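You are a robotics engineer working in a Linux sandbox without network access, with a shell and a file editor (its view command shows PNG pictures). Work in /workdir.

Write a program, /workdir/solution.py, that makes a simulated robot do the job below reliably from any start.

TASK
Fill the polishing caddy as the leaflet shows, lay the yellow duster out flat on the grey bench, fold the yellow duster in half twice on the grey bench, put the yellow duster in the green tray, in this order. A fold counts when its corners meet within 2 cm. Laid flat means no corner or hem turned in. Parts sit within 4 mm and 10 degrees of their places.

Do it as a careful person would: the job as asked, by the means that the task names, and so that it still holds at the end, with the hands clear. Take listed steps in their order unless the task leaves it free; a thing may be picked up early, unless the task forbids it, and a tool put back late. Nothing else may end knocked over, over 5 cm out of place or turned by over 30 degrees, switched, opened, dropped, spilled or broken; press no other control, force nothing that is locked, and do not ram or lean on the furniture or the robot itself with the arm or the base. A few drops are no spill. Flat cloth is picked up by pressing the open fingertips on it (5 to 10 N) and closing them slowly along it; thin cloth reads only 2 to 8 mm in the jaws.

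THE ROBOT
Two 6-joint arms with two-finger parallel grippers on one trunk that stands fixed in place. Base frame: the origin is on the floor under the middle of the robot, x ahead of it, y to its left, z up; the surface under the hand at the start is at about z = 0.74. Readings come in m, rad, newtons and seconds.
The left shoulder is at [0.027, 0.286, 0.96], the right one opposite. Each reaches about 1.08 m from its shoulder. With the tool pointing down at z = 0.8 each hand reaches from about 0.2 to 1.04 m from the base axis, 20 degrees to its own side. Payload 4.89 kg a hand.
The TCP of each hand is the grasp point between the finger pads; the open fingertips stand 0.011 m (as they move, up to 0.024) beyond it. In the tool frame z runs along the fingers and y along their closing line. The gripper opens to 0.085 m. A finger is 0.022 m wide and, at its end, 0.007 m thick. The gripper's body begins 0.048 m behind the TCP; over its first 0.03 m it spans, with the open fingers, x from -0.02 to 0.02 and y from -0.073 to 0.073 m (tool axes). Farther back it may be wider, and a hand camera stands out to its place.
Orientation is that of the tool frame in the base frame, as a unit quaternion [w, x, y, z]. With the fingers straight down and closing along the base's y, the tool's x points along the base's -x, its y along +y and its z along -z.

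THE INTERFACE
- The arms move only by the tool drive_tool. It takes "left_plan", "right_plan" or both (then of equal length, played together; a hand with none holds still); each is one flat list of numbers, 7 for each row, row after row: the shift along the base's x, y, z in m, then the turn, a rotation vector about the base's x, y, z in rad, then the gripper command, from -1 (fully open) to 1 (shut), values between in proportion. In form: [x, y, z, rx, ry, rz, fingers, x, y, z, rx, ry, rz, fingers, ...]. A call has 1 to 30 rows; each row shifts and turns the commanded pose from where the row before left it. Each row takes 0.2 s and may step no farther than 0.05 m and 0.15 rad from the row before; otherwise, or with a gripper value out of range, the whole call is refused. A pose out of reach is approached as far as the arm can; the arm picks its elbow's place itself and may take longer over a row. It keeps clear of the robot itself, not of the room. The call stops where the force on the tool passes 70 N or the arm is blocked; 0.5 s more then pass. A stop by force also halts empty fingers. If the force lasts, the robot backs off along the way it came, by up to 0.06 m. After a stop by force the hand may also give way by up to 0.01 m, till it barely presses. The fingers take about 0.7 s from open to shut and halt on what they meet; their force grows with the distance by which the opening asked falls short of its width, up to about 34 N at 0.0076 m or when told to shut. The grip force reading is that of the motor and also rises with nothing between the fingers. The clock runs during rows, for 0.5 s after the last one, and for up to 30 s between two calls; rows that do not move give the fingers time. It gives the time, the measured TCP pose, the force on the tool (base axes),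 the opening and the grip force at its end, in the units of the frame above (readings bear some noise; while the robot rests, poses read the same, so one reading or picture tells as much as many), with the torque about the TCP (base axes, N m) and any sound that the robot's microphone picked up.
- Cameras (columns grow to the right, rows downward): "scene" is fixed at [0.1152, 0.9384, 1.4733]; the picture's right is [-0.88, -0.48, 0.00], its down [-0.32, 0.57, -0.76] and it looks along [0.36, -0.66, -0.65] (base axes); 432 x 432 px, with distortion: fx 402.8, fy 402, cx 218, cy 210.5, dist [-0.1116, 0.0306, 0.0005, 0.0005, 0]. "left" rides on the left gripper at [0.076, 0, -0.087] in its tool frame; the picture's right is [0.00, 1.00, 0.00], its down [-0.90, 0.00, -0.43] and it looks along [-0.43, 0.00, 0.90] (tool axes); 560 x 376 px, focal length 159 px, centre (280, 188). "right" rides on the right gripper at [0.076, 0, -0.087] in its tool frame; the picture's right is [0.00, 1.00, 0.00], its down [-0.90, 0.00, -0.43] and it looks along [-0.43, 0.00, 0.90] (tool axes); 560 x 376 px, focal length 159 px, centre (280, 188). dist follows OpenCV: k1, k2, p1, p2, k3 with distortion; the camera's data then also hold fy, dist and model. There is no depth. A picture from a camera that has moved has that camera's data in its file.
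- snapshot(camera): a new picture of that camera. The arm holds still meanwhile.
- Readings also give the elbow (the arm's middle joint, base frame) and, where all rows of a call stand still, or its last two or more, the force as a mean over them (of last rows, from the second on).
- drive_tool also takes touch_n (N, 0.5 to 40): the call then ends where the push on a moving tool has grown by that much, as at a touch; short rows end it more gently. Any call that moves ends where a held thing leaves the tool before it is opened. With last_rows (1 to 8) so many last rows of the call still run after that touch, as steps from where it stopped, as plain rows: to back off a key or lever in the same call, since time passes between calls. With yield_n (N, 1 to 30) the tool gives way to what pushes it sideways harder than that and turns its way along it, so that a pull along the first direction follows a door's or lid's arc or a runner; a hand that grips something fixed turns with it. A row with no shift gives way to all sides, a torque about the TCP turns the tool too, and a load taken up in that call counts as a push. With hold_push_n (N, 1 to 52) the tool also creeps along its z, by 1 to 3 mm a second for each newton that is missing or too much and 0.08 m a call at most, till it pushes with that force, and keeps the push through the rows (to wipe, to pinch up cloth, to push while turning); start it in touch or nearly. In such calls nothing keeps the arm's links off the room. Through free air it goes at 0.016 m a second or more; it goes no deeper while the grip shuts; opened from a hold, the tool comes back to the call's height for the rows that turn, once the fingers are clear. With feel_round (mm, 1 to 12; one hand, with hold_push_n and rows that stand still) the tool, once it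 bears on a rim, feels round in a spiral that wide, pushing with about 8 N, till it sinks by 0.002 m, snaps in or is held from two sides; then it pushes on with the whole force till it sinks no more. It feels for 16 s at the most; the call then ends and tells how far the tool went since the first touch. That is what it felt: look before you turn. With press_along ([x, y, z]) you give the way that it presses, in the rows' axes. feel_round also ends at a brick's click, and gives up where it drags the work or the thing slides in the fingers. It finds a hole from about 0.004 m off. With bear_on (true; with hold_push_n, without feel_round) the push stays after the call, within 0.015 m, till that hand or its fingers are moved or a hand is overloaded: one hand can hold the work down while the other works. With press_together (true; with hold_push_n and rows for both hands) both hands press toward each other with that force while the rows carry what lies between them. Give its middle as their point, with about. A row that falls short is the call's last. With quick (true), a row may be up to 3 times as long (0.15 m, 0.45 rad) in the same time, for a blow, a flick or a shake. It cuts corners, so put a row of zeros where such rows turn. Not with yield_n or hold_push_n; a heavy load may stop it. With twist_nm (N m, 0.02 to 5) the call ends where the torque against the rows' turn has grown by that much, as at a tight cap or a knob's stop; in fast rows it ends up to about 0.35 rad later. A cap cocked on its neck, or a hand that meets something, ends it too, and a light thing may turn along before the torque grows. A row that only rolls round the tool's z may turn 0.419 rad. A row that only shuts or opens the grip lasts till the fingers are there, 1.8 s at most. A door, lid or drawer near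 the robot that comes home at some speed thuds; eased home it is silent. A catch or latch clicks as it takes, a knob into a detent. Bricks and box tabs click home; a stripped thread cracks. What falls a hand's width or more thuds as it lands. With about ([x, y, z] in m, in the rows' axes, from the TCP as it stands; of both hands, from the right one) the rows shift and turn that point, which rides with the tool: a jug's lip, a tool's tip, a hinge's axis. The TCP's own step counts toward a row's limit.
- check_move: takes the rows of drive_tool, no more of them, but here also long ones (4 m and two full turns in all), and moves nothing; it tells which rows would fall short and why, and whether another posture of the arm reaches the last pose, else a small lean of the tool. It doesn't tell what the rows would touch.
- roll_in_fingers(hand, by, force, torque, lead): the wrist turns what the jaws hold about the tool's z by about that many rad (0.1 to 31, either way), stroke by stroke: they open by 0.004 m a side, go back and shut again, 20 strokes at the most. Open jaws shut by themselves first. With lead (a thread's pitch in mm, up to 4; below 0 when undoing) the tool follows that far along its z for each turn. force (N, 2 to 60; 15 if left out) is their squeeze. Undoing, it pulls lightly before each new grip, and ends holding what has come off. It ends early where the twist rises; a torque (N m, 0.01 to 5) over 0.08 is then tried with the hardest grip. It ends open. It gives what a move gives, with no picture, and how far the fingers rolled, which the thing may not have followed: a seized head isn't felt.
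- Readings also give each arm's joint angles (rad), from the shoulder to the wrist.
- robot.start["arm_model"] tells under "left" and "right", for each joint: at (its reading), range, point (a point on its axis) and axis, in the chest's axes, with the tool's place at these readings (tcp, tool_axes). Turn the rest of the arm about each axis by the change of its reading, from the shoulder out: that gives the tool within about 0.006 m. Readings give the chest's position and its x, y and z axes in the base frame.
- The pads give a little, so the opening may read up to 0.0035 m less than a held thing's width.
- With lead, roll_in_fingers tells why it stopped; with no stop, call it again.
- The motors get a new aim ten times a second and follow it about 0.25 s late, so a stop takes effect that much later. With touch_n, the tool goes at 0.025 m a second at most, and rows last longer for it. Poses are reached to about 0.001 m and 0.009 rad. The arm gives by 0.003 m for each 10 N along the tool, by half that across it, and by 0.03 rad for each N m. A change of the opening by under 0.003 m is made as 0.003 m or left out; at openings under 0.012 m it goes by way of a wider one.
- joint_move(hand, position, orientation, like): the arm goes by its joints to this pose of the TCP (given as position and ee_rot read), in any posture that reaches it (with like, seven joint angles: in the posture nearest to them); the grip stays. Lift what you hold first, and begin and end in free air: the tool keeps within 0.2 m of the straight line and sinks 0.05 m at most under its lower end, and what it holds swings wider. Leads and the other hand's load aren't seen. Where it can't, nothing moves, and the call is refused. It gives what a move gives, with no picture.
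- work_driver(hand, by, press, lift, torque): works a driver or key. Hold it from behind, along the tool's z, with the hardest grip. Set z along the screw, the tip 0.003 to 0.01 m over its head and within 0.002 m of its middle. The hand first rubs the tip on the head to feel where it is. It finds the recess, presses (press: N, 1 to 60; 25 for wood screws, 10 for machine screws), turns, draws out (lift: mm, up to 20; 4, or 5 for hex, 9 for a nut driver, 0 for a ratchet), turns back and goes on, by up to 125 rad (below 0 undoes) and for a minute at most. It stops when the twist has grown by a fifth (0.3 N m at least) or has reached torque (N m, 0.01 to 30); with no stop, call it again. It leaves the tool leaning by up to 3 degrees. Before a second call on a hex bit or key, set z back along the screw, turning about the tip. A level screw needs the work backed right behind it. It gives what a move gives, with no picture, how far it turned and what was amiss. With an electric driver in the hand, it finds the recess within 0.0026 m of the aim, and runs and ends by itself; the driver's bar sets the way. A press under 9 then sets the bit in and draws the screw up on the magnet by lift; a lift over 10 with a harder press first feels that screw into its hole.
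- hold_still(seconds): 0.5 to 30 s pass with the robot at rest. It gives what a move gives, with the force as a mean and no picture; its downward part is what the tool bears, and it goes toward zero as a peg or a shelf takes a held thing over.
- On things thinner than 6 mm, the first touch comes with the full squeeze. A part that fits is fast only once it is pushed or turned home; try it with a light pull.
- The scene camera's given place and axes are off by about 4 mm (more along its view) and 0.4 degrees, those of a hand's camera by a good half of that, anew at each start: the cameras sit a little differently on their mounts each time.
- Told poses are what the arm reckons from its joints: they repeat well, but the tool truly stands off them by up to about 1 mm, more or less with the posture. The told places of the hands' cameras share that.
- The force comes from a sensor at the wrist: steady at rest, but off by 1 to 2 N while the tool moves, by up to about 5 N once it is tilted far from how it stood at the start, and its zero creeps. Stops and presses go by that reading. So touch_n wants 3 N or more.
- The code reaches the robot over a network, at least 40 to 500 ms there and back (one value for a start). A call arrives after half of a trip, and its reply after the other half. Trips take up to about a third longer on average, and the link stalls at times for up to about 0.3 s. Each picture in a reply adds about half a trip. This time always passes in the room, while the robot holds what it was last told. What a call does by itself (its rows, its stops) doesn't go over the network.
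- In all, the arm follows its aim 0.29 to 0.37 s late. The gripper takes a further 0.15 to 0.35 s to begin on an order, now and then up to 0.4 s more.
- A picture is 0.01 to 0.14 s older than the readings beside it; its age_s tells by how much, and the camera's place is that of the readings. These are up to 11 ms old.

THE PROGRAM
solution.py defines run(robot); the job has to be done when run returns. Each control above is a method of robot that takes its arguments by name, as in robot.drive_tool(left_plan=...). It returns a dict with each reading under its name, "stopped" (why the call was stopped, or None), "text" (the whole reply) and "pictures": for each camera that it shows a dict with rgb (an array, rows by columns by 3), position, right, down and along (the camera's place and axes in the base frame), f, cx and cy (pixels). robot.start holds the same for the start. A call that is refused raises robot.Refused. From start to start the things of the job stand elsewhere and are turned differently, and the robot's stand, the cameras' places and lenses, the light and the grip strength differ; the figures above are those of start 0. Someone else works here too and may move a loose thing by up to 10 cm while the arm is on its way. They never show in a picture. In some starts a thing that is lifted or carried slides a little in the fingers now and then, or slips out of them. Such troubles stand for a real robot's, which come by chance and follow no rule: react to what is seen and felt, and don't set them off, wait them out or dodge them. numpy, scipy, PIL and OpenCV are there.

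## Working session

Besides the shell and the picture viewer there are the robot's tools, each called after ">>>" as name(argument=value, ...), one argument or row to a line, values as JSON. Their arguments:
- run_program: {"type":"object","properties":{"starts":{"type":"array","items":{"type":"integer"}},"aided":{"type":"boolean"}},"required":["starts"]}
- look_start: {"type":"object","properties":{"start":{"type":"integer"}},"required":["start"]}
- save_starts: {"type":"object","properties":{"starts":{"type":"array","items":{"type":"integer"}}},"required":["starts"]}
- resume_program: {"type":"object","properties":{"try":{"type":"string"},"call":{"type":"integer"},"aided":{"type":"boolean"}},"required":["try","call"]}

Start 0 reads:
time: 0.0
left_position: [0.5352, 0.1657, 1.0683]
left_ee_rot: [-0.001, 0.001, 1.0, 0.0]
left_wrist_force: [0.0, 0.0, 0.0]
left_torque: [0.0, 0.0, 0.0]
left_finger_gap: 0.0853
left_grasp_force: 0.0
left_joint angles: [0.241, 0.087, 0.0, 1.67, 1.756, 1.571, 0.239]
left_elbow: [0.0939, 0.4041, 1.383]
right_position: [0.512, -0.2282, 1.0337]
right_ee_rot: [0.0, 0.0, 1.0, 0.0]
right_wrist_force: [0.0, 0.0, 0.0]
right_torque: [0.0, 0.0, 0.0]
right_finger_gap: 0.0853
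right_grasp_force: 0.1
right_joint angles: [0.126, -0.009, 0.0, 1.862, 1.854, 1.571, 0.126]
right_elbow: [0.055, -0.414, 1.3849]
chest position: [-0.0, 0.0001, 0.96]
chest axes: [[1.0, 0.0, 0.0], [0.0, 1.0, 0.0], [0.0, 0.0, 1.0]]
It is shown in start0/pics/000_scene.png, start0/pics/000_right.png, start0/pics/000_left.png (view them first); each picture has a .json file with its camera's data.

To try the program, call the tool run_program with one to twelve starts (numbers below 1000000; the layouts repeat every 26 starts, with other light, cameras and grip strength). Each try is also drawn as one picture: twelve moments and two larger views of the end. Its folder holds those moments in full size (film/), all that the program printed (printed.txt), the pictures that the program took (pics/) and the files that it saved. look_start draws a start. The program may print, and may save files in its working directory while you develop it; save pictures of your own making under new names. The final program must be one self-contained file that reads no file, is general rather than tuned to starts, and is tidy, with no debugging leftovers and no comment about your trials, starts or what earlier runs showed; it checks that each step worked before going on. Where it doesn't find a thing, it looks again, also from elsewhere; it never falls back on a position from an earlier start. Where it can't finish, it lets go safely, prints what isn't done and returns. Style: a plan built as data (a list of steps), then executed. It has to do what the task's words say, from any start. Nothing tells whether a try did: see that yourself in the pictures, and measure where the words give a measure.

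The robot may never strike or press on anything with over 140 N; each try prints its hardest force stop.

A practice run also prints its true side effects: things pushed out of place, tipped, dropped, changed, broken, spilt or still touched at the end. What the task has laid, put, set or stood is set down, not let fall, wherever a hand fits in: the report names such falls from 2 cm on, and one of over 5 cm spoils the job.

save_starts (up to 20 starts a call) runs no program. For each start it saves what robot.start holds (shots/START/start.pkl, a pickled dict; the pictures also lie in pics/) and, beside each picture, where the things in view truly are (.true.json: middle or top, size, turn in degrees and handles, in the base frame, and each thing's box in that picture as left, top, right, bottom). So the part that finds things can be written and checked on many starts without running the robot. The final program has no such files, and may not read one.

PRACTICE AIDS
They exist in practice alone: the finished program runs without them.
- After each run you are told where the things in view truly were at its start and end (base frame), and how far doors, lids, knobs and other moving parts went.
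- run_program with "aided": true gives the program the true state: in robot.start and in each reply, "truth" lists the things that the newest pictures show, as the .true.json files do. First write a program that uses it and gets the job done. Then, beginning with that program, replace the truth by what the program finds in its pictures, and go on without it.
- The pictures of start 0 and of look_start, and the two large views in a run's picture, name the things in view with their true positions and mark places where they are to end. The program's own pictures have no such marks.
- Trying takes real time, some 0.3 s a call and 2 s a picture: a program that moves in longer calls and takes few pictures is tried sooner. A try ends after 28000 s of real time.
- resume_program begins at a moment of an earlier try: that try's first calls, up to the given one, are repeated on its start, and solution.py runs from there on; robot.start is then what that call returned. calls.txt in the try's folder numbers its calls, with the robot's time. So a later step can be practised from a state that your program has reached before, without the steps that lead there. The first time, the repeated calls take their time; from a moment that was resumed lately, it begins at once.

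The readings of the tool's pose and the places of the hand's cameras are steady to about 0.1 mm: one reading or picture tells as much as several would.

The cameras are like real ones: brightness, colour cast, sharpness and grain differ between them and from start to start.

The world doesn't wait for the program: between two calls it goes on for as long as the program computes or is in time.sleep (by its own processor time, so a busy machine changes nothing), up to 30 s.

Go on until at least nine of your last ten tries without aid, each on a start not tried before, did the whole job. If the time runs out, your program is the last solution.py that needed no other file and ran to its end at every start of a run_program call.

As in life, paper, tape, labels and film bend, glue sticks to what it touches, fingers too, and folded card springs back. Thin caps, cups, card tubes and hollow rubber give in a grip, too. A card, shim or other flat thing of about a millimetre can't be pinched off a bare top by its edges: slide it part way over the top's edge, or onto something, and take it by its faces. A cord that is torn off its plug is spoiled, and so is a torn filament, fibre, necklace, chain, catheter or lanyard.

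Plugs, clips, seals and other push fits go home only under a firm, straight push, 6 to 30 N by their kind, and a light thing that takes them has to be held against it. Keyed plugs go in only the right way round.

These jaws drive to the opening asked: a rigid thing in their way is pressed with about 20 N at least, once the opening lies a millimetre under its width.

```bash
cd /workdir; ls -laR . | head -50; for f in start0/pics/*.json; do echo $f; cat $f; echo; done; nproc; free -g; python3 -V; pip list 2>/dev/null
```

```text
.:
total 16
drwxr-xr-x  4 agent agent 4096 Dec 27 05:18 .
drwxr-xr-x 22 root  root  4096 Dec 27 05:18 ..
drwxr-xr-x  2 agent agent 4096 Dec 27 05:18 pics
drwxr-xr-x  3 agent agent 4096 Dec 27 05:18 start0

./pics:
total 8
drwxr-xr-x 2 agent agent 4096 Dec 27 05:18 .
drwxr-xr-x 4 agent agent 4096 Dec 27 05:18 ..

./start0:
total 12
drwxr-xr-x 3 agent agent 4096 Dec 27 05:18 .
drwxr-xr-x 4 agent agent 4096 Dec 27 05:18 ..
drwxr-xr-x 2 agent agent 4096 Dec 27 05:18 pics

./start0/pics:
total 888
drwxr-xr-x 2 agent agent   4096 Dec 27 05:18 .
drwxr-xr-x 3 agent agent   4096 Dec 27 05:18 ..
-rw-r--r-- 1 agent agent    196 Jan  1  1970 000_left.json
-rw-r--r-- 1 agent agent 344069 Jan  1  1970 000_left.png
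-rw-r--r-- 1 agent agent    194 Jan  1  1970 000_right.json
-rw-r--r-- 1 agent agent 291906 Jan  1  1970 000_right.png
-rw-r--r-- 1 agent agent    276 Jan  1  1970 000_scene.json
-rw-r--r-- 1 agent agent 244615 Jan  1  1970 000_scene.png
start0/pics/000_left.json
{"position": [0.4595, 0.1651, 1.1563], "right": [-0.0001, 1.0, -0.0009], "down": [0.9036, 0.0004, 0.4284], "along": [0.4284, -0.0008, -0.9036], "f": 159.1, "cx": 280.0, "cy": 188.0, "age_s": 0.08}
start0/pics/000_right.json
{"position": [0.4367, -0.2288, 1.122], "right": [-0.0012, 1.0, -0.0002], "down": [0.903, 0.0011, 0.4295], "along": [0.4295, 0.0003, -0.903], "f": 159.1, "cx": 280.0, "cy": 188.0, "age_s": 0.094}
start0/pics/000_scene.json
{"position": [0.1152, 0.9384, 1.4733], "right": [-0.8759, -0.4825, 0.0], "down": [-0.3159, 0.5736, -0.7558], "along": [0.3646, -0.662, -0.6548], "f": 402.8, "cx": 218.0, "cy": 210.5, "fy": 402.0, "dist": [-0.1116, 0.0306, 0.0005, 0.0005, 0], "model": "radial", "age_s": 0.096}
2
               total        used        free      shared  buff/cache   available
Mem:               3           0           3           0           0           3
Swap:              0           0           0
Python 3.13.15
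```

View /workdir/start0/pics/000_scene.png

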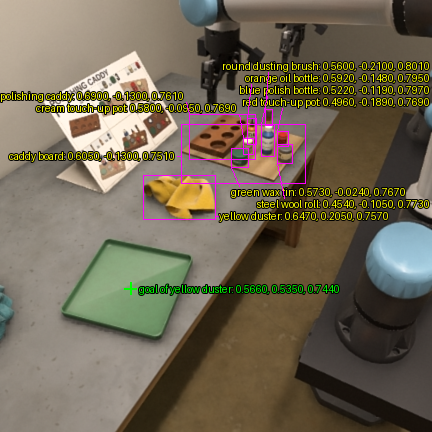

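View /workdir/start0/pics/000_left.png

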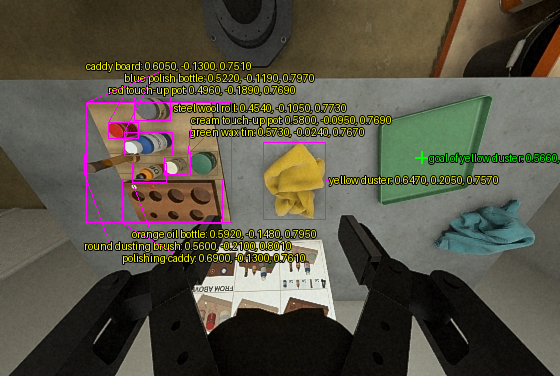

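View /workdir/start0/pics/000_right.png

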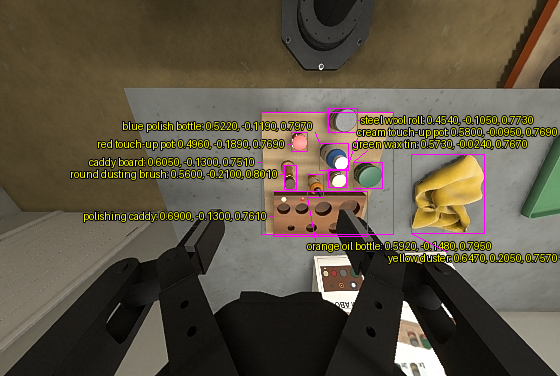

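>>> save_starts(
  starts=[0,1,2,3,4,5,6,7,8,9,10,11,12,13,14,15,16,17,18,19],
)

```text
shots/0: start.pkl, pics/000_scene.true.json, pics/000_right.true.json, pics/000_left.true.json
shots/1: start.pkl, pics/000_scene.true.json, pics/000_right.true.json, pics/000_left.true.json
shots/2: start.pkl, pics/000_scene.true.json, pics/000_right.true.json, pics/000_left.true.json
shots/3: start.pkl, pics/000_scene.true.json, pics/000_right.true.json, pics/000_left.true.json
shots/4: start.pkl, pics/000_scene.true.json, pics/000_right.true.json, pics/000_left.true.json
shots/5: start.pkl, pics/000_scene.true.json, pics/000_right.true.json, pics/000_left.true.json
shots/6: start.pkl, pics/000_scene.true.json, pics/000_right.true.json, pics/000_left.true.json
shots/7: start.pkl, pics/000_scene.true.json, pics/000_right.true.json, pics/000_left.true.json
shots/8: start.pkl, pics/000_scene.true.json, pics/000_right.true.json, pics/000_left.true.json
shots/9: start.pkl, pics/000_scene.true.json, pics/000_right.true.json, pics/000_left.true.json
shots/10: start.pkl, pics/000_scene.true.json, pics/000_right.true.json, pics/000_left.true.json
shots/11: start.pkl, pics/000_scene.true.json, pics/000_right.true.json, pics/000_left.true.json
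shots/12: start.pkl, pics/000_scene.true.json, pics/000_right.true.json, pics/000_left.true.json
shots/13: start.pkl, pics/000_scene.true.json, pics/000_right.true.json, pics/000_left.true.json
shots/14: start.pkl, pics/000_scene.true.json, pics/000_right.true.json, pics/000_left.true.json
shots/15: start.pkl, pics/000_scene.true.json, pics/000_right.true.json, pics/000_left.true.json
shots/16: start.pkl, pics/000_scene.true.json, pics/000_right.true.json, pics/000_left.true.json
shots/17: start.pkl, pics/000_scene.true.json, pics/000_right.true.json, pics/000_left.true.json
shots/18: start.pkl, pics/000_scene.true.json, pics/000_right.true.json, pics/000_left.true.json
shots/19: start.pkl, pics/000_scene.true.json, pics/000_right.true.json, pics/000_left.true.json
```

```bash
cd /workdir; ls -R shots | head -30; ls pics | head; python3 -c "
import numpy, scipy, PIL, cv2
print(numpy.__version__, scipy.__version__, PIL.__version__, cv2.__version__)"; python3 -c "import matplotlib; print(matplotlib.__version__)"; python3 -c "import sklearn"; python3 -c "import torch"; which gcc g++ cc
```

```text
shots:
0
1
10
11
12
13
14
15
16
17
18
19
2
3
4
5
6
7
8
9

shots/0:
pics
start.pkl

shots/0/pics:
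000_left.json
000_left.png
000_left.true.json
2.3.5 1.16.1 12.3.0 4.12.0Traceback (most recent call last):
  File "<string>", line 1, in <module>
    import matplotlib; print(matplotlib.__version__)
    ^^^^^^^^^^^^^^^^^
ModuleNotFoundError: No module named 'matplotlib'
Traceback (most recent call last):
  File "<string>", line 1, in <module>
    import sklearn
ModuleNotFoundError: No module named 'sklearn'
Traceback (most recent call last):
  File "<string>", line 1, in <module>
    import torch
ModuleNotFoundError: No module named 'torch'
which: no gcc in (/usr/local/sbin:/usr/local/bin:/usr/sbin:/usr/bin:/sbin:/bin)
which: no g++ in (/usr/local/sbin:/usr/local/bin:/usr/sbin:/usr/bin:/sbin:/bin)
which: no cc in (/usr/local/sbin:/usr/local/bin:/usr/sbin:/usr/bin:/sbin:/bin)
```

```bash
cd /workdir; cat shots/0/pics/000_left.true.json; echo; cat shots/0/pics/000_scene.true.json; echo; python3 -c "
import pickle
d=pickle.load(open('shots/0/start.pkl','rb'))
for k,v in d.items():
    if k=='pictures':
        for c,p in v.items(): print(c,{a:(b.shape if hasattr(b,'shape') and a=='rgb' else b) for a,b in p.items()})
    else: print(k,repr(v))
"
```

```text
{"time_s": 0.0, "things": [{"name": "green wax tin", "centre": [0.573, -0.024, 0.767], "size": [0.052, 0.052, 0.036], "yaw": 94.0, "tilt": 0, "foot_top_z": [0.749, 0.785], "box": [190, 151, 217, 175]}, {"name": "steel wool roll", "centre": [0.454, -0.105, 0.773], "size": [0.042, 0.042, 0.048], "yaw": 47.0, "tilt": 0, "foot_top_z": [0.749, 0.797], "box": [134, 97, 170, 120]}, {"name": "red touch-up pot", "centre": [0.496, -0.189, 0.769], "size": [0.032, 0.032, 0.041], "yaw": -54.0, "tilt": 0, "foot_top_z": [0.749, 0.79], "box": [108, 122, 138, 138]}, {"name": "cream touch-up pot", "centre": [0.58, -0.095, 0.769], "size":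 [0.032, 0.032, 0.041], "yaw": -169.0, "tilt": 0, "foot_top_z": [0.749, 0.79], "box": [164, 157, 187, 174]}, {"name": "blue polish bottle", "centre": [0.522, -0.119, 0.797], "size": [0.038, 0.038, 0.097], "yaw": -61.0, "tilt": 0, "foot_top_z": [0.749, 0.846], "box": [124, 132, 172, 155]}, {"name": "orange oil bottle", "centre": [0.592, -0.148, 0.795], "size": [0.028, 0.028, 0.092], "yaw": -45.0, "tilt": 0, "foot_top_z": [0.749, 0.841], "box": [132, 163, 166, 182]}, {"name": "round dusting brush", "centre": [0.56, -0.21, 0.801], "size": [0.021, 0.021, 0.104], "yaw": -90.0, "tilt": 0, "foot_top_z": [0.749, 0.853], "box": [84, 153, 133, 173]}, {"name": "yellow duster", "centre": [0.647, 0.205, 0.757], "corners": [[0.535, 0.223, 0.755], [0.609, 0.12, 0.751], [0.747, 0.159, 0.746], [0.737, 0.255, 0.774]], "top_z": 0.806, "own_corners": [[0.722, 0.246, 0.741], [0.747, 0.159, 0.746], [0.585, 0.23, 0.742], [0.57, 0.266, 0.741]], "lies_open": 0.26, "box": [263, 142, 325, 219]}, {"name": "grey bench", "top": [0.795, 0.2, 0.74], "size": [1.49, 0.79], "yaw": -90.0}, {"name": "duster tray", "top": [0.566, 0.535, 0.744], "size": [0.224, 0.224], "yaw": -76.0}, {"name": "caddy board", "centre": [0.605, -0.13, 0.751], "size": [0.28, 0.33, 0.023], "yaw": -90.0, "tilt": 0, "foot_top_z": [0.74, 0.763], "box": [86, 102, 231, 222]}, {"name": "polishing caddy", "centre": [0.69, -0.13, 0.761], "size": [0.232, 0.128, 0.024], "yaw": -90.0, "tilt": 0, "foot_top_z": [0.749, 0.773], "box": [122, 179, 222, 223]}]}
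{"time_s": 0.0, "things": [{"name": "green wax tin", "centre": [0.573, -0.024, 0.767], "size": [0.052, 0.052, 0.036], "yaw": 94.0, "tilt": 0, "foot_top_z": [0.749, 0.785], "box": [231, 148, 248, 167]}, {"name": "steel wool roll", "centre": [0.454, -0.105, 0.773], "size": [0.042, 0.042, 0.048], "yaw": 47.0, "tilt": 0, "foot_top_z": [0.749, 0.797], "box": [277, 144, 292, 163]}, {"name": "red touch-up pot", "centre": [0.496, -0.189, 0.769], "size": [0.032, 0.032, 0.041], "yaw": -54.0, "tilt": 0, "foot_top_z": [0.749, 0.79], "box": [277, 131, 288, 146]}, {"name": "cream touch-up pot", "centre": [0.58, -0.095, 0.769], "size": [0.032, 0.032, 0.041], "yaw": -169.0, "tilt": 0, "foot_top_z": [0.749, 0.79], "box": [243, 138, 253, 154]}, {"name": "blue polish bottle", "centre": [0.522, -0.119, 0.797], "size": [0.038, 0.038, 0.097], "yaw": -61.0, "tilt": 0, "foot_top_z": [0.749, 0.846], "box": [261, 124, 274, 156]}, {"name": "orange oil bottle", "centre": [0.592, -0.148, 0.795], "size": [0.028, 0.028, 0.092], "yaw": -45.0, "tilt": 0, "foot_top_z": [0.749, 0.841], "box": [247, 118, 256, 144]}, {"name": "round dusting brush", "centre": [0.56, -0.21, 0.801], "size": [0.021, 0.021, 0.104], "yaw": -90.0, "tilt": 0, "foot_top_z": [0.749, 0.853], "box": [265, 109, 272, 125]}, {"name": "yellow duster", "centre": [0.647, 0.205, 0.757], "corners": [[0.535, 0.223, 0.755], [0.609, 0.12, 0.751], [0.747, 0.159, 0.746], [0.737, 0.255, 0.774]], "top_z": 0.806, "own_corners": [[0.722, 0.246, 0.741], [0.747, 0.159, 0.746], [0.585, 0.23, 0.742], [0.57, 0.266, 0.741]], "lies_open": 0.26, "box": [143, 175, 215, 219]}, {"name": "grey bench", "top": [0.795, 0.2, 0.74], "size": [1.49, 0.79], "yaw": -90.0}, {"name": "duster tray", "top": [0.566, 0.535, 0.744], "size": [0.224, 0.224], "yaw": -76.0}, {"name":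 "caddy board", "centre": [0.605, -0.13, 0.751], "size": [0.28, 0.33, 0.023], "yaw": -90.0, "tilt": 0, "foot_top_z": [0.74, 0.763], "box": [181, 124, 305, 183]}, {"name": "polishing caddy", "centre": [0.69, -0.13, 0.761], "size": [0.232, 0.128, 0.024], "yaw": -90.0, "tilt": 0, "foot_top_z": [0.749, 0.773], "box": [189, 114, 255, 159]}]}
stopped None
text 'time: 0.0\nleft_position: [0.5352, 0.1657, 1.0683]\nleft_ee_rot: [-0.001, 0.001, 1.0, 0.0]\nleft_wrist_force: [0.0, 0.0, 0.0]\nleft_torque: [0.0, 0.0, 0.0]\nleft_finger_gap: 0.0853\nleft_grasp_force: 0.0\nleft_joint angles: [0.241, 0.087, 0.0, 1.67, 1.756, 1.571, 0.239]\nleft_elbow: [0.0939, 0.4041, 1.383]\nright_position: [0.512, -0.2282, 1.0337]\nright_ee_rot: [0.0, 0.0, 1.0, 0.0]\nright_wrist_force: [0.0, 0.0, 0.0]\nright_torque: [0.0, 0.0, 0.0]\nright_finger_gap: 0.0853\nright_grasp_force: 0.1\nright_joint angles: [0.126, -0.009, 0.0, 1.862, 1.854, 1.571, 0.126]\nright_elbow: [0.055, -0.414, 1.3849]\nchest position: [-0.0, 0.0001, 0.96]\nchest axes: [[1.0, 0.0, 0.0], [0.0, 1.0, 0.0], [0.0, 0.0, 1.0]]'
time 0.0
left_position [0.5352, 0.1657, 1.0683]
left_ee_rot [-0.001, 0.001, 1.0, 0.0]
left_wrist_force [0.0, 0.0, 0.0]
left_torque [0.0, 0.0, 0.0]
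left_finger_gap 0.0853
left_grasp_force 0.0
left_joint angles [0.241, 0.087, 0.0, 1.67, 1.756, 1.571, 0.239]
left_elbow [0.0939, 0.4041, 1.383]
right_position [0.512, -0.2282, 1.0337]
right_ee_rot [0.0, 0.0, 1.0, 0.0]
right_wrist_force [0.0, 0.0, 0.0]
right_torque [0.0, 0.0, 0.0]
right_finger_gap 0.0853
right_grasp_force 0.1
right_joint angles [0.126, -0.009, 0.0, 1.862, 1.854, 1.571, 0.126]
right_elbow [0.055, -0.414, 1.3849]
chest position [-0.0, 0.0001, 0.96]
chest axes [[1.0, 0.0, 0.0], [0.0, 1.0, 0.0], [0.0, 0.0, 1.0]]
scene {'position': array([0.1152, 0.9384, 1.4733]), 'right': array([-0.8759, -0.4825,  0.    ]), 'down': array([-0.3159,  0.5736, -0.7558]), 'along': array([ 0.3646, -0.662 , -0.6548]), 'f': 402.8, 'cx': 218.0, 'cy': 210.5, 'fy': 402.0, 'dist': array([-0.1116,  0.0306,  0.0005,  0.0005,  0.    ]), 'model': 'radial', 'age_s': 0.096, 'rgb': (432, 432, 3)}
right {'position': array([ 0.4367, -0.2288,  1.122 ]), 'right': array([-1.2e-03,  1.0e+00, -2.0e-04]), 'down': array([0.903 , 0.0011, 0.4295]), 'along': array([ 4.295e-01,  3.000e-04, -9.030e-01]), 'f': 159.1, 'cx': 280.0, 'cy': 188.0, 'age_s': 0.094, 'rgb': (376, 560, 3)}
left {'position': array([0.4595, 0.1651, 1.1563]), 'right': array([-1.e-04,  1.e+00, -9.e-04]), 'down': array([9.036e-01, 4.000e-04, 4.284e-01]), 'along': array([ 4.284e-01, -8.000e-04, -9.036e-01]), 'f': 159.1, 'cx': 280.0, 'cy': 188.0, 'age_s': 0.08, 'rgb': (376, 560, 3)}
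arm_model {'left': {'at': [0.24016, 0.08779, 0.0, 1.66976, 1.75632, 1.5701, 0.23928], 'range': [[-2.96706, 2.96706], [-1.65806, 1.95477], [0.0, 0.0], [0.03491, 2.86234], [-1.15192, 4.76475], [-2.96706, 2.96706], [-3.05433, 3.05433]], 'point': [[0.06, 0.42, 0.0], [0.0272, 0.286, 0.0], [0.0272, 0.286, 0.0], [0.0945, 0.4043, 0.4234], [0.4686, 0.3127, 0.3506], [0.4384, 0.1894, 0.3506], [0.5354, 0.1655, 0.2505]], 'axis': [[0.0, 0.0, -1.0], [0.2379, 0.9713, 0.0], [0.0, 0.0, 0.0], [0.2379, 0.9713, 0.0], [-0.2379, -0.9713, 0.0], [0.9713, -0.2379, -0.001], [0.0012, 0.0004, 1.0]], 'slides': [False, False, False, False, False, False, False], 'tcp': [0.5353, 0.1655, 0.1085], 'tool_axes': [[-1.0, 0.0009, 0.0012], [0.0009, 1.0, -0.0004], [-0.0012, -0.0004, -1.0]]}, 'right': {'at': [0.12514, -0.0096, 0.0, 1.86279, 1.85319, 1.57062, 0.12514], 'range': [[-2.96706, 2.96706], [-1.65806, 1.95477], [0.0, 0.0], [0.03491, 2.86234], [-1.15192, 4.76475], [-2.96706, 2.96706], [-3.05433, 3.05433]], 'point': [[0.06, -0.42, 0.0], [0.0428, -0.2831, 0.0], [0.0428, -0.2831, 0.0], [0.0551, -0.4136, 0.425], [0.4286, -0.3666, 0.3157], [0.4128, -0.2406, 0.3157], [0.512, -0.2281, 0.2157]], 'axis': [[0.0, 0.0, 1.0], [-0.1247, 0.9922, 0.0], [0.0, 0.0, 0.0], [-0.1247, 0.9922, 0.0], [0.1247, -0.9922, 0.0], [-0.9922, -0.1247, 0.0001], [-0.0001, 0.0002, -1.0]], 'slides': [False, False, False, False, False, False, False], 'tcp': [0.512, -0.2281, 0.0737], 'tool_axes': [[-1.0, 0.0, 0.0001], [0.0, 1.0, 0.0002], [-0.0001, 0.0002, -1.0]]}}
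```

>>> save_starts(
  starts=[20,21,22,23,24,25,26,27,28,29,30,31],
)

```text
shots/20: start.pkl, pics/000_scene.true.json, pics/000_right.true.json, pics/000_left.true.json
shots/21: start.pkl, pics/000_scene.true.json, pics/000_right.true.json, pics/000_left.true.json
shots/22: start.pkl, pics/000_scene.true.json, pics/000_right.true.json, pics/000_left.true.json
shots/23: start.pkl, pics/000_scene.true.json, pics/000_right.true.json, pics/000_left.true.json
shots/24: start.pkl, pics/000_scene.true.json, pics/000_right.true.json, pics/000_left.true.json
shots/25: start.pkl, pics/000_scene.true.json, pics/000_right.true.json, pics/000_left.true.json
shots/26: start.pkl, pics/000_scene.true.json, pics/000_right.true.json, pics/000_left.true.json
shots/27: start.pkl, pics/000_scene.true.json, pics/000_right.true.json, pics/000_left.true.json
shots/28: start.pkl, pics/000_scene.true.json, pics/000_right.true.json, pics/000_left.true.json
shots/29: start.pkl, pics/000_scene.true.json, pics/000_right.true.json, pics/000_left.true.json
shots/30: start.pkl, pics/000_scene.true.json, pics/000_right.true.json, pics/000_left.true.json
shots/31: start.pkl, pics/000_scene.true.json, pics/000_right.true.json, pics/000_left.true.json
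```

```bash
cd /workdir; mkdir -p dev view; cat > dev/summ.py <<'E'
import json,pickle,glob
import numpy as np
for s in range(32):
    th={}
    for c in ('scene','left','right'):
        for t in json.load(open(f'shots/{s}/pics/000_{c}.true.json'))['things']: th[t['name']]=t
    d=pickle.load(open(f'shots/{s}/start.pkl','rb'))
    print('==',s,d['left_position'],d['right_position'],d['pictures']['scene']['position'], d['pictures']['left']['f'])
    for n,t in th.items():
        if n=='yellow duster': print('   ',n,t['centre'],t['top_z'],t['lies_open'],t['own_corners'])
        else: print('   ',n,t.get('centre',t.get('top')),t.get('size'),t.get('yaw'),t.get('tilt',''))
E
python3 dev/summ.py | head -220
```

```text
== 0 [0.5352, 0.1657, 1.0683] [0.512, -0.2282, 1.0337] [0.1152 0.9384 1.4733] 159.1
    green wax tin [0.573, -0.024, 0.767] [0.052, 0.052, 0.036] 94.0 0
    steel wool roll [0.454, -0.105, 0.773] [0.042, 0.042, 0.048] 47.0 0
    red touch-up pot [0.496, -0.189, 0.769] [0.032, 0.032, 0.041] -54.0 0
    cream touch-up pot [0.58, -0.095, 0.769] [0.032, 0.032, 0.041] -169.0 0
    blue polish bottle [0.522, -0.119, 0.797] [0.038, 0.038, 0.097] -61.0 0
    orange oil bottle [0.592, -0.148, 0.795] [0.028, 0.028, 0.092] -45.0 0
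    round dusting brush [0.56, -0.21, 0.801] [0.021, 0.021, 0.104] -90.0 0
    yellow duster [0.647, 0.205, 0.757] 0.806 0.26 [[0.722, 0.246, 0.741], [0.747, 0.159, 0.746], [0.585, 0.23, 0.742], [0.57, 0.266, 0.741]]
    grey bench [0.795, 0.2, 0.74] [1.49, 0.79] -90.0 
    duster tray [0.566, 0.535, 0.744] [0.224, 0.224] -76.0 
    caddy board [0.605, -0.13, 0.751] [0.28, 0.33, 0.023] -90.0 0
    polishing caddy [0.69, -0.13, 0.761] [0.232, 0.128, 0.024] -90.0 0
== 1 [0.519, 0.2112, 1.039] [0.6968, -0.3375, 1.0005] [0.1556 0.9054 1.4929] 159.1
    green wax tin [0.544, -0.029, 0.767] [0.052, 0.052, 0.036] 176.0 0
    steel wool roll [0.498, -0.155, 0.773] [0.042, 0.042, 0.048] 41.0 0
    red touch-up pot [0.495, -0.223, 0.769] [0.032, 0.032, 0.041] 45.0 0
    cream touch-up pot [0.56, -0.245, 0.769] [0.032, 0.032, 0.041] 127.0 0
    blue polish bottle [0.61, -0.05, 0.797] [0.038, 0.038, 0.097] -90.0 0
    orange oil bottle [0.581, -0.167, 0.795] [0.028, 0.028, 0.092] -157.0 0
    round dusting brush [0.61, -0.21, 0.801] [0.021, 0.021, 0.104] -90.0 0
    yellow duster [0.641, 0.199, 0.758] 0.808 0.26 [[0.705, 0.241, 0.741], [0.737, 0.153, 0.741], [0.605, 0.224, 0.758], [0.604, 0.304, 0.741]]
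    grey bench [0.845, 0.2, 0.74] [1.49, 0.79] -90.0 
    duster tray [0.616, 0.511, 0.744] [0.224, 0.224] -101.0 
    polishing caddy [0.74, -0.13, 0.761] [0.232, 0.128, 0.024] -90.0 0
    caddy board [0.655, -0.13, 0.751] [0.28, 0.33, 0.023] -90.0 0
    green tray [0.616, 0.511, 0.751] [0.23, 0.23, 0.022] -101.0 0
    caddy leaflet [0.89, 0.311, 0.873] [0.42, 0.193, 0.265] -93.0 0
== 2 [0.5549, 0.2109, 1.0827] [0.5841, -0.265, 1.0234] [ 0.2397 -0.3877  1.7569] 159.1
    green wax tin [0.556, 0.123, 0.764] [0.052, 0.052, 0.036] 70.0 16
    steel wool roll [0.441, 0.028, 0.773] [0.042, 0.042, 0.048] 34.0 0
    red touch-up pot [0.591, 0.05, 0.769] [0.032, 0.032, 0.041] -8.0 0
    cream touch-up pot [0.455, -0.215, 0.756] [0.032, 0.032, 0.041] 175.0 90
    blue polish bottle [0.55, -0.034, 0.797] [0.038, 0.038, 0.097] 145.0 0
    orange oil bottle [0.487, 0.096, 0.795] [0.028, 0.028, 0.092] -93.0 0
    round dusting brush [0.56, -0.11, 0.801] [0.021, 0.021, 0.104] -90.0 0
    yellow duster [0.631, 0.275, 0.762] 0.798 0.2 [[0.69, 0.296, 0.741], [0.714, 0.21, 0.746], [0.639, 0.305, 0.793], [0.623, 0.344, 0.741]]
    grey bench [0.795, 0.3, 0.74] [1.49, 0.79] -90.0 
    duster tray [0.584, 0.593, 0.744] [0.224, 0.224] -104.0 
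    caddy board [0.605, -0.03, 0.751] [0.28, 0.33, 0.023] -90.0 0
    polishing caddy [0.69, -0.03, 0.761] [0.232, 0.128, 0.024] -90.0 0
== 3 [0.5507, 0.1058, 1.0208] [0.5579, -0.2804, 1.0582] [-0.0665 -0.6606  1.46  ] 159.1
    green wax tin [0.444, -0.25, 0.767] [0.052, 0.052, 0.036] -169.0 0
    steel wool roll [0.576, 0.061, 0.761] [0.042, 0.042, 0.048] 3.0 90
    red touch-up pot [0.461, -0.063, 0.769] [0.032, 0.032, 0.041] -92.0 0
    cream touch-up pot [0.549, -0.262, 0.769] [0.032, 0.032, 0.041] -126.0 0
    blue polish bottle [0.543, -0.068, 0.797] [0.038, 0.038, 0.097] -35.0 0
    orange oil bottle [0.524, -0.164, 0.795] [0.028, 0.028, 0.092] -107.0 0
    round dusting brush [0.56, -0.21, 0.801] [0.021, 0.021, 0.104] -90.0 0
    yellow duster [0.573, 0.225, 0.762] 0.82 0.21 [[0.638, 0.225, 0.741], [0.653, 0.144, 0.741], [0.524, 0.271, 0.761], [0.57, 0.318, 0.741]]
    grey bench [0.795, 0.2, 0.74] [1.49, 0.79] -90.0 
    duster tray [0.611, 0.525, 0.744] [0.224, 0.224] -77.0 
    caddy board [0.605, -0.13, 0.751] [0.28, 0.33, 0.023] -90.0 0
    polishing caddy [0.69, -0.13, 0.761] [0.232, 0.128, 0.024] -90.0 0
    caddy leaflet [0.945, 0.168, 0.873] [0.42, 0.193, 0.265] -94.0 0
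== 4 [0.6295, 0.2159, 1.033] [0.6749, -0.386, 1.0071] [0.1931 0.8076 1.4877] 159.1
    green wax tin [0.611, -0.143, 0.767] [0.052, 0.052, 0.036] 6.0 0
    steel wool roll [0.503, -0.134, 0.773] [0.042, 0.042, 0.048] -166.0 0
    red touch-up pot [0.598, -0.258, 0.769] [0.032, 0.032, 0.041] 28.0 0
    cream touch-up pot [0.617, -0.049, 0.769] [0.032, 0.032, 0.041] -131.0 0
    blue polish bottle [0.592, 0.084, 0.759] [0.038, 0.038, 0.097] 177.0 90
    orange oil bottle [0.542, -0.219, 0.795] [0.028, 0.028, 0.092] -95.0 0
    round dusting brush [0.61, -0.21, 0.801] [0.021, 0.021, 0.104] -90.0 0
    yellow duster [0.686, 0.21, 0.764] 0.813 0.2 [[0.732, 0.26, 0.741], [0.779, 0.182, 0.741], [0.656, 0.239, 0.795], [0.644, 0.314, 0.741]]
    grey bench [0.845, 0.2, 0.74] [1.49, 0.79] -90.0 
    duster tray [0.658, 0.437, 0.744] [0.224, 0.224] -92.0 
    polishing caddy [0.74, -0.13, 0.761] [0.232, 0.128, 0.024] -90.0 0
    green tray [0.658, 0.437, 0.751] [0.23, 0.23, 0.022] -92.0 0
    caddy board [0.655, -0.13, 0.751] [0.28, 0.33, 0.023] -90.0 0
    caddy leaflet [1.022, 0.157, 0.873] [0.42, 0.193, 0.265] -89.0 0
== 5 [0.6269, 0.2076, 1.0063] [0.6017, -0.3859, 1.0973] [ 0.5064 -1.1587  1.6618] 159.1
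    green wax tin [0.477, -0.035, 0.767] [0.052, 0.052, 0.036] -90.0 0
    steel wool roll [0.444, -0.116, 0.773] [0.042, 0.042, 0.048] -113.0 0
    red touch-up pot [0.538, -0.088, 0.769] [0.032, 0.032, 0.041] 163.0 0
    cream touch-up pot [0.406, -0.255, 0.756] [0.032, 0.032, 0.041] 90.0 90
    blue polish bottle [0.552, 0.008, 0.797] [0.038, 0.038, 0.097] -25.0 0
    orange oil bottle [0.535, -0.146, 0.795] [0.028, 0.028, 0.092] 163.0 0
    round dusting brush [0.56, -0.21, 0.801] [0.021, 0.021, 0.104] -90.0 0
    yellow duster [0.655, 0.232, 0.762] 0.808 0.19 [[0.731, 0.273, 0.748], [0.727, 0.164, 0.741], [0.647, 0.268, 0.791], [0.64, 0.346, 0.743]]
    grey bench [0.795, 0.2, 0.74] [1.49, 0.79] -90.0 
    duster tray [0.622, 0.469, 0.744] [0.224, 0.224] -66.0 
    green tray [0.622, 0.469, 0.751] [0.23, 0.23, 0.022] -66.0 0
    caddy leaflet [0.955, 0.099, 0.873] [0.42, 0.193, 0.265] -74.0 0
    polishing caddy [0.69, -0.13, 0.761] [0.232, 0.128, 0.024] -90.0 0
    caddy board [0.605, -0.13, 0.751] [0.28, 0.33, 0.023] -90.0 0
== 6 [0.5426, 0.1415, 1.0502] [0.5405, -0.275, 1.0542] [0.3421 0.908  1.6515] 159.1
    green wax tin [0.506, -0.071, 0.767] [0.052, 0.052, 0.036] -118.0 0
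    steel wool roll [0.443, -0.241, 0.773] [0.042, 0.042, 0.048] 127.0 0
    red touch-up pot [0.541, -0.15, 0.769] [0.032, 0.032, 0.041] -50.0 0
    cream touch-up pot [0.585, -0.06, 0.769] [0.032, 0.032, 0.041] 23.0 0
    blue polish bottle [0.575, 0.076, 0.759] [0.038, 0.038, 0.097] -180.0 90
    orange oil bottle [0.511, -0.316, 0.754] [0.028, 0.028, 0.092] -180.0 90
    round dusting brush [0.56, -0.21, 0.801] [0.021, 0.021, 0.104] -90.0 0
    yellow duster [0.561, 0.222, 0.762] 0.806 0.2 [[0.615, 0.234, 0.741], [0.65, 0.168, 0.741], [0.584, 0.238, 0.786], [0.543, 0.298, 0.741]]
    grey bench [0.795, 0.2, 0.74] [1.49, 0.79] -90.0 
    duster tray [0.617, 0.517, 0.744] [0.224, 0.224] -125.0 
    caddy board [0.605, -0.13, 0.751] [0.28, 0.33, 0.023] -90.0 0
    polishing caddy [0.69, -0.13, 0.761] [0.232, 0.128, 0.024] -90.0 0
    caddy leaflet [0.912, 0.23, 0.873] [0.42, 0.193, 0.265] -94.0 0
== 7 [0.5962, 0.1692, 1.028] [0.5459, -0.3439, 1.0314] [ 0.309  -0.0784  1.9899] 159.1
    green wax tin [0.477, -0.035, 0.767] [0.052, 0.052, 0.036] -90.0 0
    steel wool roll [0.441, -0.164, 0.773] [0.042, 0.042, 0.048] -25.0 0
    red touch-up pot [0.505, -0.184, 0.769] [0.032, 0.032, 0.041] 127.0 0
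    cream touch-up pot [0.509, -0.244, 0.769] [0.032, 0.032, 0.041] -94.0 0
    blue polish bottle [0.54, -0.031, 0.797] [0.038, 0.038, 0.097] 6.0 0
    orange oil bottle [0.596, -0.126, 0.795] [0.028, 0.028, 0.092] -176.0 0
    round dusting brush [0.56, -0.21, 0.801] [0.021, 0.021, 0.104] -90.0 0
    yellow duster [0.657, 0.194, 0.764] 0.802 0.19 [[0.693, 0.245, 0.741], [0.755, 0.183, 0.741], [0.636, 0.222, 0.801], [0.613, 0.282, 0.741]]
    grey bench [0.795, 0.2, 0.74] [1.49, 0.79] -90.0 
    duster tray [0.664, 0.532, 0.744] [0.224, 0.224] -73.0 
    caddy board [0.605, -0.13, 0.751] [0.28, 0.33, 0.023] -90.0 0
    polishing caddy [0.69, -0.13, 0.761] [0.232, 0.128, 0.024] -90.0 0
    caddy leaflet [0.922, 0.084, 0.873] [0.42, 0.193, 0.265] -88.0 0
== 8 [0.6648, 0.2661, 1.0638] [0.5586, -0.3265, 1.0748] [ 0.0873 -0.3301  1.743 ] 159.1
    green wax tin [0.561, 0.056, 0.767] [0.052, 0.052, 0.036] 87.0 0
    steel wool roll [0.551, -0.071, 0.773] [0.042, 0.042, 0.048] -58.0 0
    red touch-up pot [0.527, -0.132, 0.769] [0.032, 0.032, 0.041] -90.0 0
    cream touch-up pot [0.527, -0.194, 0.769] [0.032, 0.032, 0.041] -90.0 0
    blue polish bottle [0.539, -0.288, 0.759] [0.038, 0.038, 0.097] 178.0 90
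    orange oil bottle [0.642, 0.029, 0.795] [0.028, 0.028, 0.092] 127.0 0
    round dusting brush [0.61, -0.16, 0.801] [0.021, 0.021, 0.104] -90.0 0
    yellow duster [0.686, 0.301, 0.762] 0.805 0.19 [[0.732, 0.334, 0.741], [0.777, 0.275, 0.742], [0.67, 0.33, 0.798], [0.616, 0.374, 0.746]]
    grey bench [0.845, 0.25, 0.74] [1.49, 0.79] -90.0 
    duster tray [0.633, 0.598, 0.744] [0.224, 0.224] -95.0 
    caddy leaflet [0.932, 0.305, 0.873] [0.42, 0.193, 0.265] -106.0 0
    caddy board [0.655, -0.08, 0.751] [0.28, 0.33, 0.023] -90.0 0
    polishing caddy [0.74, -0.08, 0.761] [0.232, 0.128, 0.024] -90.0 0
== 9 [0.6947, 0.2577, 1.0249] [0.632, -0.3042, 1.0204] [0.2229 0.9631 1.4247] 159.1
    green wax tin [0.477, 0.015, 0.767] [0.052, 0.052, 0.036] -90.0 0
    steel wool roll [0.546, -0.021, 0.773] [0.042, 0.042, 0.048] 90.0 0
    red touch-up pot [0.454, -0.113, 0.769] [0.032, 0.032, 0.041] 162.0 0
    cream touch-up pot [0.484, -0.26, 0.756] [0.032, 0.032, 0.041] -180.0 90
    blue polish bottle [0.564, 0.042, 0.797] [0.038, 0.038, 0.097] 67.0 0
    orange oil bottle [0.476, -0.056, 0.795] [0.028, 0.028, 0.092] 110.0 0
    round dusting brush [0.56, -0.16, 0.801] [0.021, 0.021, 0.104] -90.0 0
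    yellow duster [0.622, 0.275, 0.761] 0.805 0.2 [[0.677, 0.325, 0.741], [0.721, 0.236, 0.741], [0.62, 0.3, 0.795], [0.588, 0.359, 0.76]]
    grey bench [0.795, 0.25, 0.74] [1.49, 0.79] -90.0 
    duster tray [0.56, 0.468, 0.744] [0.224, 0.224] -83.0 
    caddy leaflet [0.859, 0.32, 0.873] [0.42, 0.193, 0.265] -87.0 0
    polishing caddy [0.69, -0.08, 0.761] [0.232, 0.128, 0.024] -90.0 0
    caddy board [0.605, -0.08, 0.751] [0.28, 0.33, 0.023] -90.0 0
    green tray [0.56, 0.468, 0.751] [0.23, 0.23, 0.022] -83.0 0
== 10 [0.5629, 0.2838, 1.0172] [0.5555, -0.2445, 1.0718] [0.353  0.9742 1.5243] 159.1
    green wax tin [0.482, 0.089, 0.765] [0.052, 0.052, 0.036] 102.0 20
    steel wool roll [0.552, -0.037, 0.773] [0.042, 0.042, 0.048] -155.0 0
    red touch-up pot [0.642, -0.16, 0.769] [0.032, 0.032, 0.041] 169.0 0
    cream touch-up pot [0.553, -0.145, 0.769] [0.032, 0.032, 0.041] -126.0 0
    blue polish bottle [0.61, 0.05, 0.797] [0.038, 0.038, 0.097] -90.0 0
    orange oil bottle [0.637, -0.008, 0.795] [0.028, 0.028, 0.092] 125.0 0
    round dusting brush [0.61, -0.11, 0.801] [0.021, 0.021, 0.104] -90.0 0
    yellow duster [0.667, 0.32, 0.763] 0.804 0.2 [[0.718, 0.352, 0.741], [0.752, 0.27, 0.741], [0.701, 0.326, 0.791], [0.64, 0.415, 0.757]]
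    grey bench [0.845, 0.3, 0.74] [1.49, 0.79] -90.0 
    duster tray [0.64, 0.504, 0.744] [0.224, 0.224] -85.0 
    green tray [0.64, 0.504, 0.751] [0.23, 0.23, 0.022] -85.0 0
    caddy board [0.655, -0.03, 0.751] [0.28, 0.33, 0.023] -90.0 0
    polishing caddy [0.74, -0.03, 0.761] [0.232, 0.128, 0.024] -90.0 0
    caddy leaflet [0.937, 0.364, 0.873] [0.42, 0.193, 0.265] -105.0 0
== 11 [0.5483, 0.117, 1.0345] [0.5496, -0.3377, 1.0537] [0.3395 0.8694 1.558 ] 159.1
    green wax tin [0.564, -0.113, 0.767] [0.052, 0.052, 0.036] 115.0 0
    steel wool roll [0.527, -0.213, 0.773] [0.042, 0.042, 0.048] -90.0 0
    red touch-up pot [0.505, -0.281, 0.769] [0.032, 0.032, 0.041] 140.0 0
    cream touch-up pot [0.5, -0.404, 0.756] [0.032, 0.032, 0.041] -1.0 90
    blue polish bottle [0.635, -0.171, 0.797] [0.038, 0.038, 0.097] -71.0 0
    orange oil bottle [0.572, -0.361, 0.795] [0.028, 0.028, 0.092] 58.0 0
    round dusting brush [0.61, -0.31, 0.801] [0.021, 0.021, 0.104] -90.0 0
    yellow duster [0.645, 0.101, 0.762] 0.799 0.2 [[0.706, 0.128, 0.744], [0.728, 0.044, 0.742], [0.65, 0.128, 0.789], [0.571, 0.176, 0.746]]
    grey bench [0.845, 0.1, 0.74] [1.49, 0.79] -90.0 
    duster tray [0.655, 0.464, 0.744] [0.224, 0.224] -92.0 
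    caddy board [0.655, -0.23, 0.751] [0.28, 0.33, 0.023] -90.0 0
    polishing caddy [0.74, -0.23, 0.761] [0.232, 0.128, 0.024] -90.0 0
== 12 [0.6263, 0.2033, 1.0166] [0.5241, -0.1984, 1.0195] [0.4639 1.056  1.5023] 159.1
    green wax tin [0.479, -0.219, 0.764] [0.052, 0.052, 0.036] -45.0 18
    steel wool roll [0.493, -0.14, 0.773] [0.042, 0.042, 0.048] 93.0 0
    red touch-up pot [0.628, -0.083, 0.769] [0.032, 0.032, 0.041] -101.0 0
    cream touch-up pot [0.605, -0.21, 0.769] [0.032, 0.032, 0.041] -45.0 0
    blue polish bottle [0.581, 0.126, 0.759] [0.038, 0.038, 0.097] 1.0 90
    orange oil bottle [0.505, 0.02, 0.795] [0.028, 0.028, 0.092] -39.0 0
    round dusting brush [0.61, -0.16, 0.801] [0.021, 0.021, 0.104] -90.0 0
    yellow duster [0.584, 0.294, 0.76] 0.807 0.2 [[0.642, 0.326, 0.741], [0.679, 0.244, 0.741], [0.577, 0.319, 0.798], [0.56, 0.386, 0.741]]
    grey bench [0.845, 0.25, 0.74] [1.49, 0.79] -90.0 
    duster tray [0.611, 0.548, 0.744] [0.224, 0.224] -89.0 
    caddy board [0.655, -0.08, 0.751] [0.28, 0.33, 0.023] -90.0 0
    polishing caddy [0.74, -0.08, 0.761] [0.232, 0.128, 0.024] -90.0 0
    caddy leaflet [1.012, 0.265, 0.873] [0.42, 0.193, 0.265] -90.0 0
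    green tray [0.611, 0.548, 0.751] [0.23, 0.23, 0.022] -89.0 0
== 13 [0.5501, 0.1064, 1.0949] [0.4833, -0.377, 1.0293] [0.3761 0.897  1.5666] 159.1
    green wax tin [0.521, -0.08, 0.765] [0.052, 0.052, 0.036] 23.0 18
    steel wool roll [0.527, -0.213, 0.773] [0.042, 0.042, 0.048] -90.0 0
    red touch-up pot [0.559, -0.346, 0.769] [0.032, 0.032, 0.041] 51.0 0
    cream touch-up pot [0.634, -0.265, 0.769] [0.032, 0.032, 0.041] 61.0 0
    blue polish bottle [0.639, -0.117, 0.797] [0.038, 0.038, 0.097] 180.0 0
    orange oil bottle [0.658, -0.428, 0.754] [0.028, 0.028, 0.092] -3.0 90
    round dusting brush [0.61, -0.31, 0.801] [0.021, 0.021, 0.104] -90.0 0
    yellow duster [0.657, 0.1, 0.76] 0.792 0.21 [[0.716, 0.128, 0.741], [0.752, 0.054, 0.741], [0.643, 0.15, 0.786], [0.586, 0.165, 0.741]]
    grey bench [0.845, 0.1, 0.74] [1.49, 0.79] -90.0 
    duster tray [0.719, 0.456, 0.744] [0.224, 0.224] -84.0 
    caddy board [0.655, -0.23, 0.751] [0.28, 0.33, 0.023] -90.0 0
    polishing caddy [0.74, -0.23, 0.761] [0.232, 0.128, 0.024] -90.0 0
== 14 [0.5344, 0.1696, 1.0447] [0.5622, -0.2779, 1.0898] [0.2364 0.8214 1.5583] 159.1
    green wax tin [0.48, -0.006, 0.767] [0.052, 0.052, 0.036] 71.0 0
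    steel wool roll [0.445, -0.118, 0.773] [0.042, 0.042, 0.048] 72.0 0
    red touch-up pot [0.469, -0.267, 0.769] [0.032, 0.032, 0.041] 5.0 0
    cream touch-up pot [0.536, -0.262, 0.769] [0.032, 0.032, 0.041] -144.0 0
    blue polish bottle [0.562, -0.025, 0.797] [0.038, 0.038, 0.097] -93.0 0
    orange oil bottle [0.512, -0.108, 0.795] [0.028, 0.028, 0.092] 11.0 0
    round dusting brush [0.56, -0.21, 0.801] [0.021, 0.021, 0.104] -90.0 0
    yellow duster [0.603, 0.186, 0.762] 0.809 0.2 [[0.676, 0.233, 0.741], [0.69, 0.131, 0.745], [0.612, 0.205, 0.802], [0.593, 0.277, 0.741]]
    grey bench [0.795, 0.2, 0.74] [1.49, 0.79] -90.0 
    duster tray [0.571, 0.42, 0.744] [0.224, 0.224] -95.0 
    caddy board [0.605, -0.13, 0.751] [0.28, 0.33, 0.023] -90.0 0
    polishing caddy [0.69, -0.13, 0.761] [0.232, 0.128, 0.024] -90.0 0
    green tray [0.571, 0.42, 0.751] [0.23, 0.23, 0.022] -95.0 0
    caddy leaflet [0.925, 0.226, 0.873] [0.42, 0.193, 0.265] -79.0 0
== 15 [0.645, 0.0456, 0.998] [0.5692, -0.3513, 1.0217] [-0.121  -0.6724  1.4329] 159.1
    green wax tin [0.488, -0.077, 0.764] [0.052, 0.052, 0.036] -128.0 16
    steel wool roll [0.518, -0.256, 0.773] [0.042, 0.042, 0.048] 127.0 0
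    red touch-up pot [0.61, -0.365, 0.769] [0.032, 0.032, 0.041] 34.0 0
    cream touch-up pot [0.512, -0.316, 0.769] [0.032, 0.032, 0.041] -93.0 0
    blue polish bottle [0.63, -0.121, 0.797] [0.038, 0.038, 0.097] 92.0 0
    orange oil bottle [0.617, -0.27, 0.795] [0.028, 0.028, 0.092] -78.0 0Traceback (most recent call last):
  File "/workdir/dev/summ.py", line 11, in <module>
    else: print('   ',n,t.get('centre',t.get('top')),t.get('size'),t.get('yaw'),t.get('tilt',''))
          ~~~~~^^^^^^^^^^^^^^^^^^^^^^^^^^^^^^^^^^^^^^^^^^^^^^^^^^^^^^^^^^^^^^^^^^^^^^^^^^^^^^^^^^
BrokenPipeError: [Errno 32] Broken pipe
```

```bash
cd /workdir; cat > dev/mont.py <<'E'
import sys,cv2,numpy as np
def mont(files,out,cols=3,scale=1.0,labels=None):
    ims=[cv2.imread(f) if isinstance(f,str) else f for f in files]
    if scale!=1: ims=[cv2.resize(i,None,fx=scale,fy=scale,interpolation=cv2.INTER_CUBIC if scale>1 else cv2.INTER_AREA) for i in ims]
    h=max(i.shape[0] for i in ims);w=max(i.shape[1] for i in ims)
    rows=(len(ims)+cols-1)//cols
    M=np.zeros((rows*h,cols*w,3),np.uint8)
    for k,i in enumerate(ims):
        r,c=divmod(k,cols); M[r*h:r*h+i.shape[0],c*w:c*w+i.shape[1]]=i
        if labels: cv2.putText(M,str(labels[k]),(c*w+4,r*h+16),0,0.55,(0,255,255),2)
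    cv2.imwrite(out,M)
if __name__=='__main__':
    fs=sys.argv[4:]
    mont(fs,sys.argv[1],int(sys.argv[2]),float(sys.argv[3]),[f.split('/')[-1][:-4] for f in fs])
E
python3 -c "
import sys; sys.path.insert(0,'dev')
from mont import *
mont([f'shots/{s}/pics/000_scene.png' for s in range(12)],'view/a.png',4,1,list(range(12)))
mont([f'shots/{s}/pics/000_left.png' for s in range(9)],'view/b.png',3,1,list(range(12)))
"
```

```text
(no output)
```

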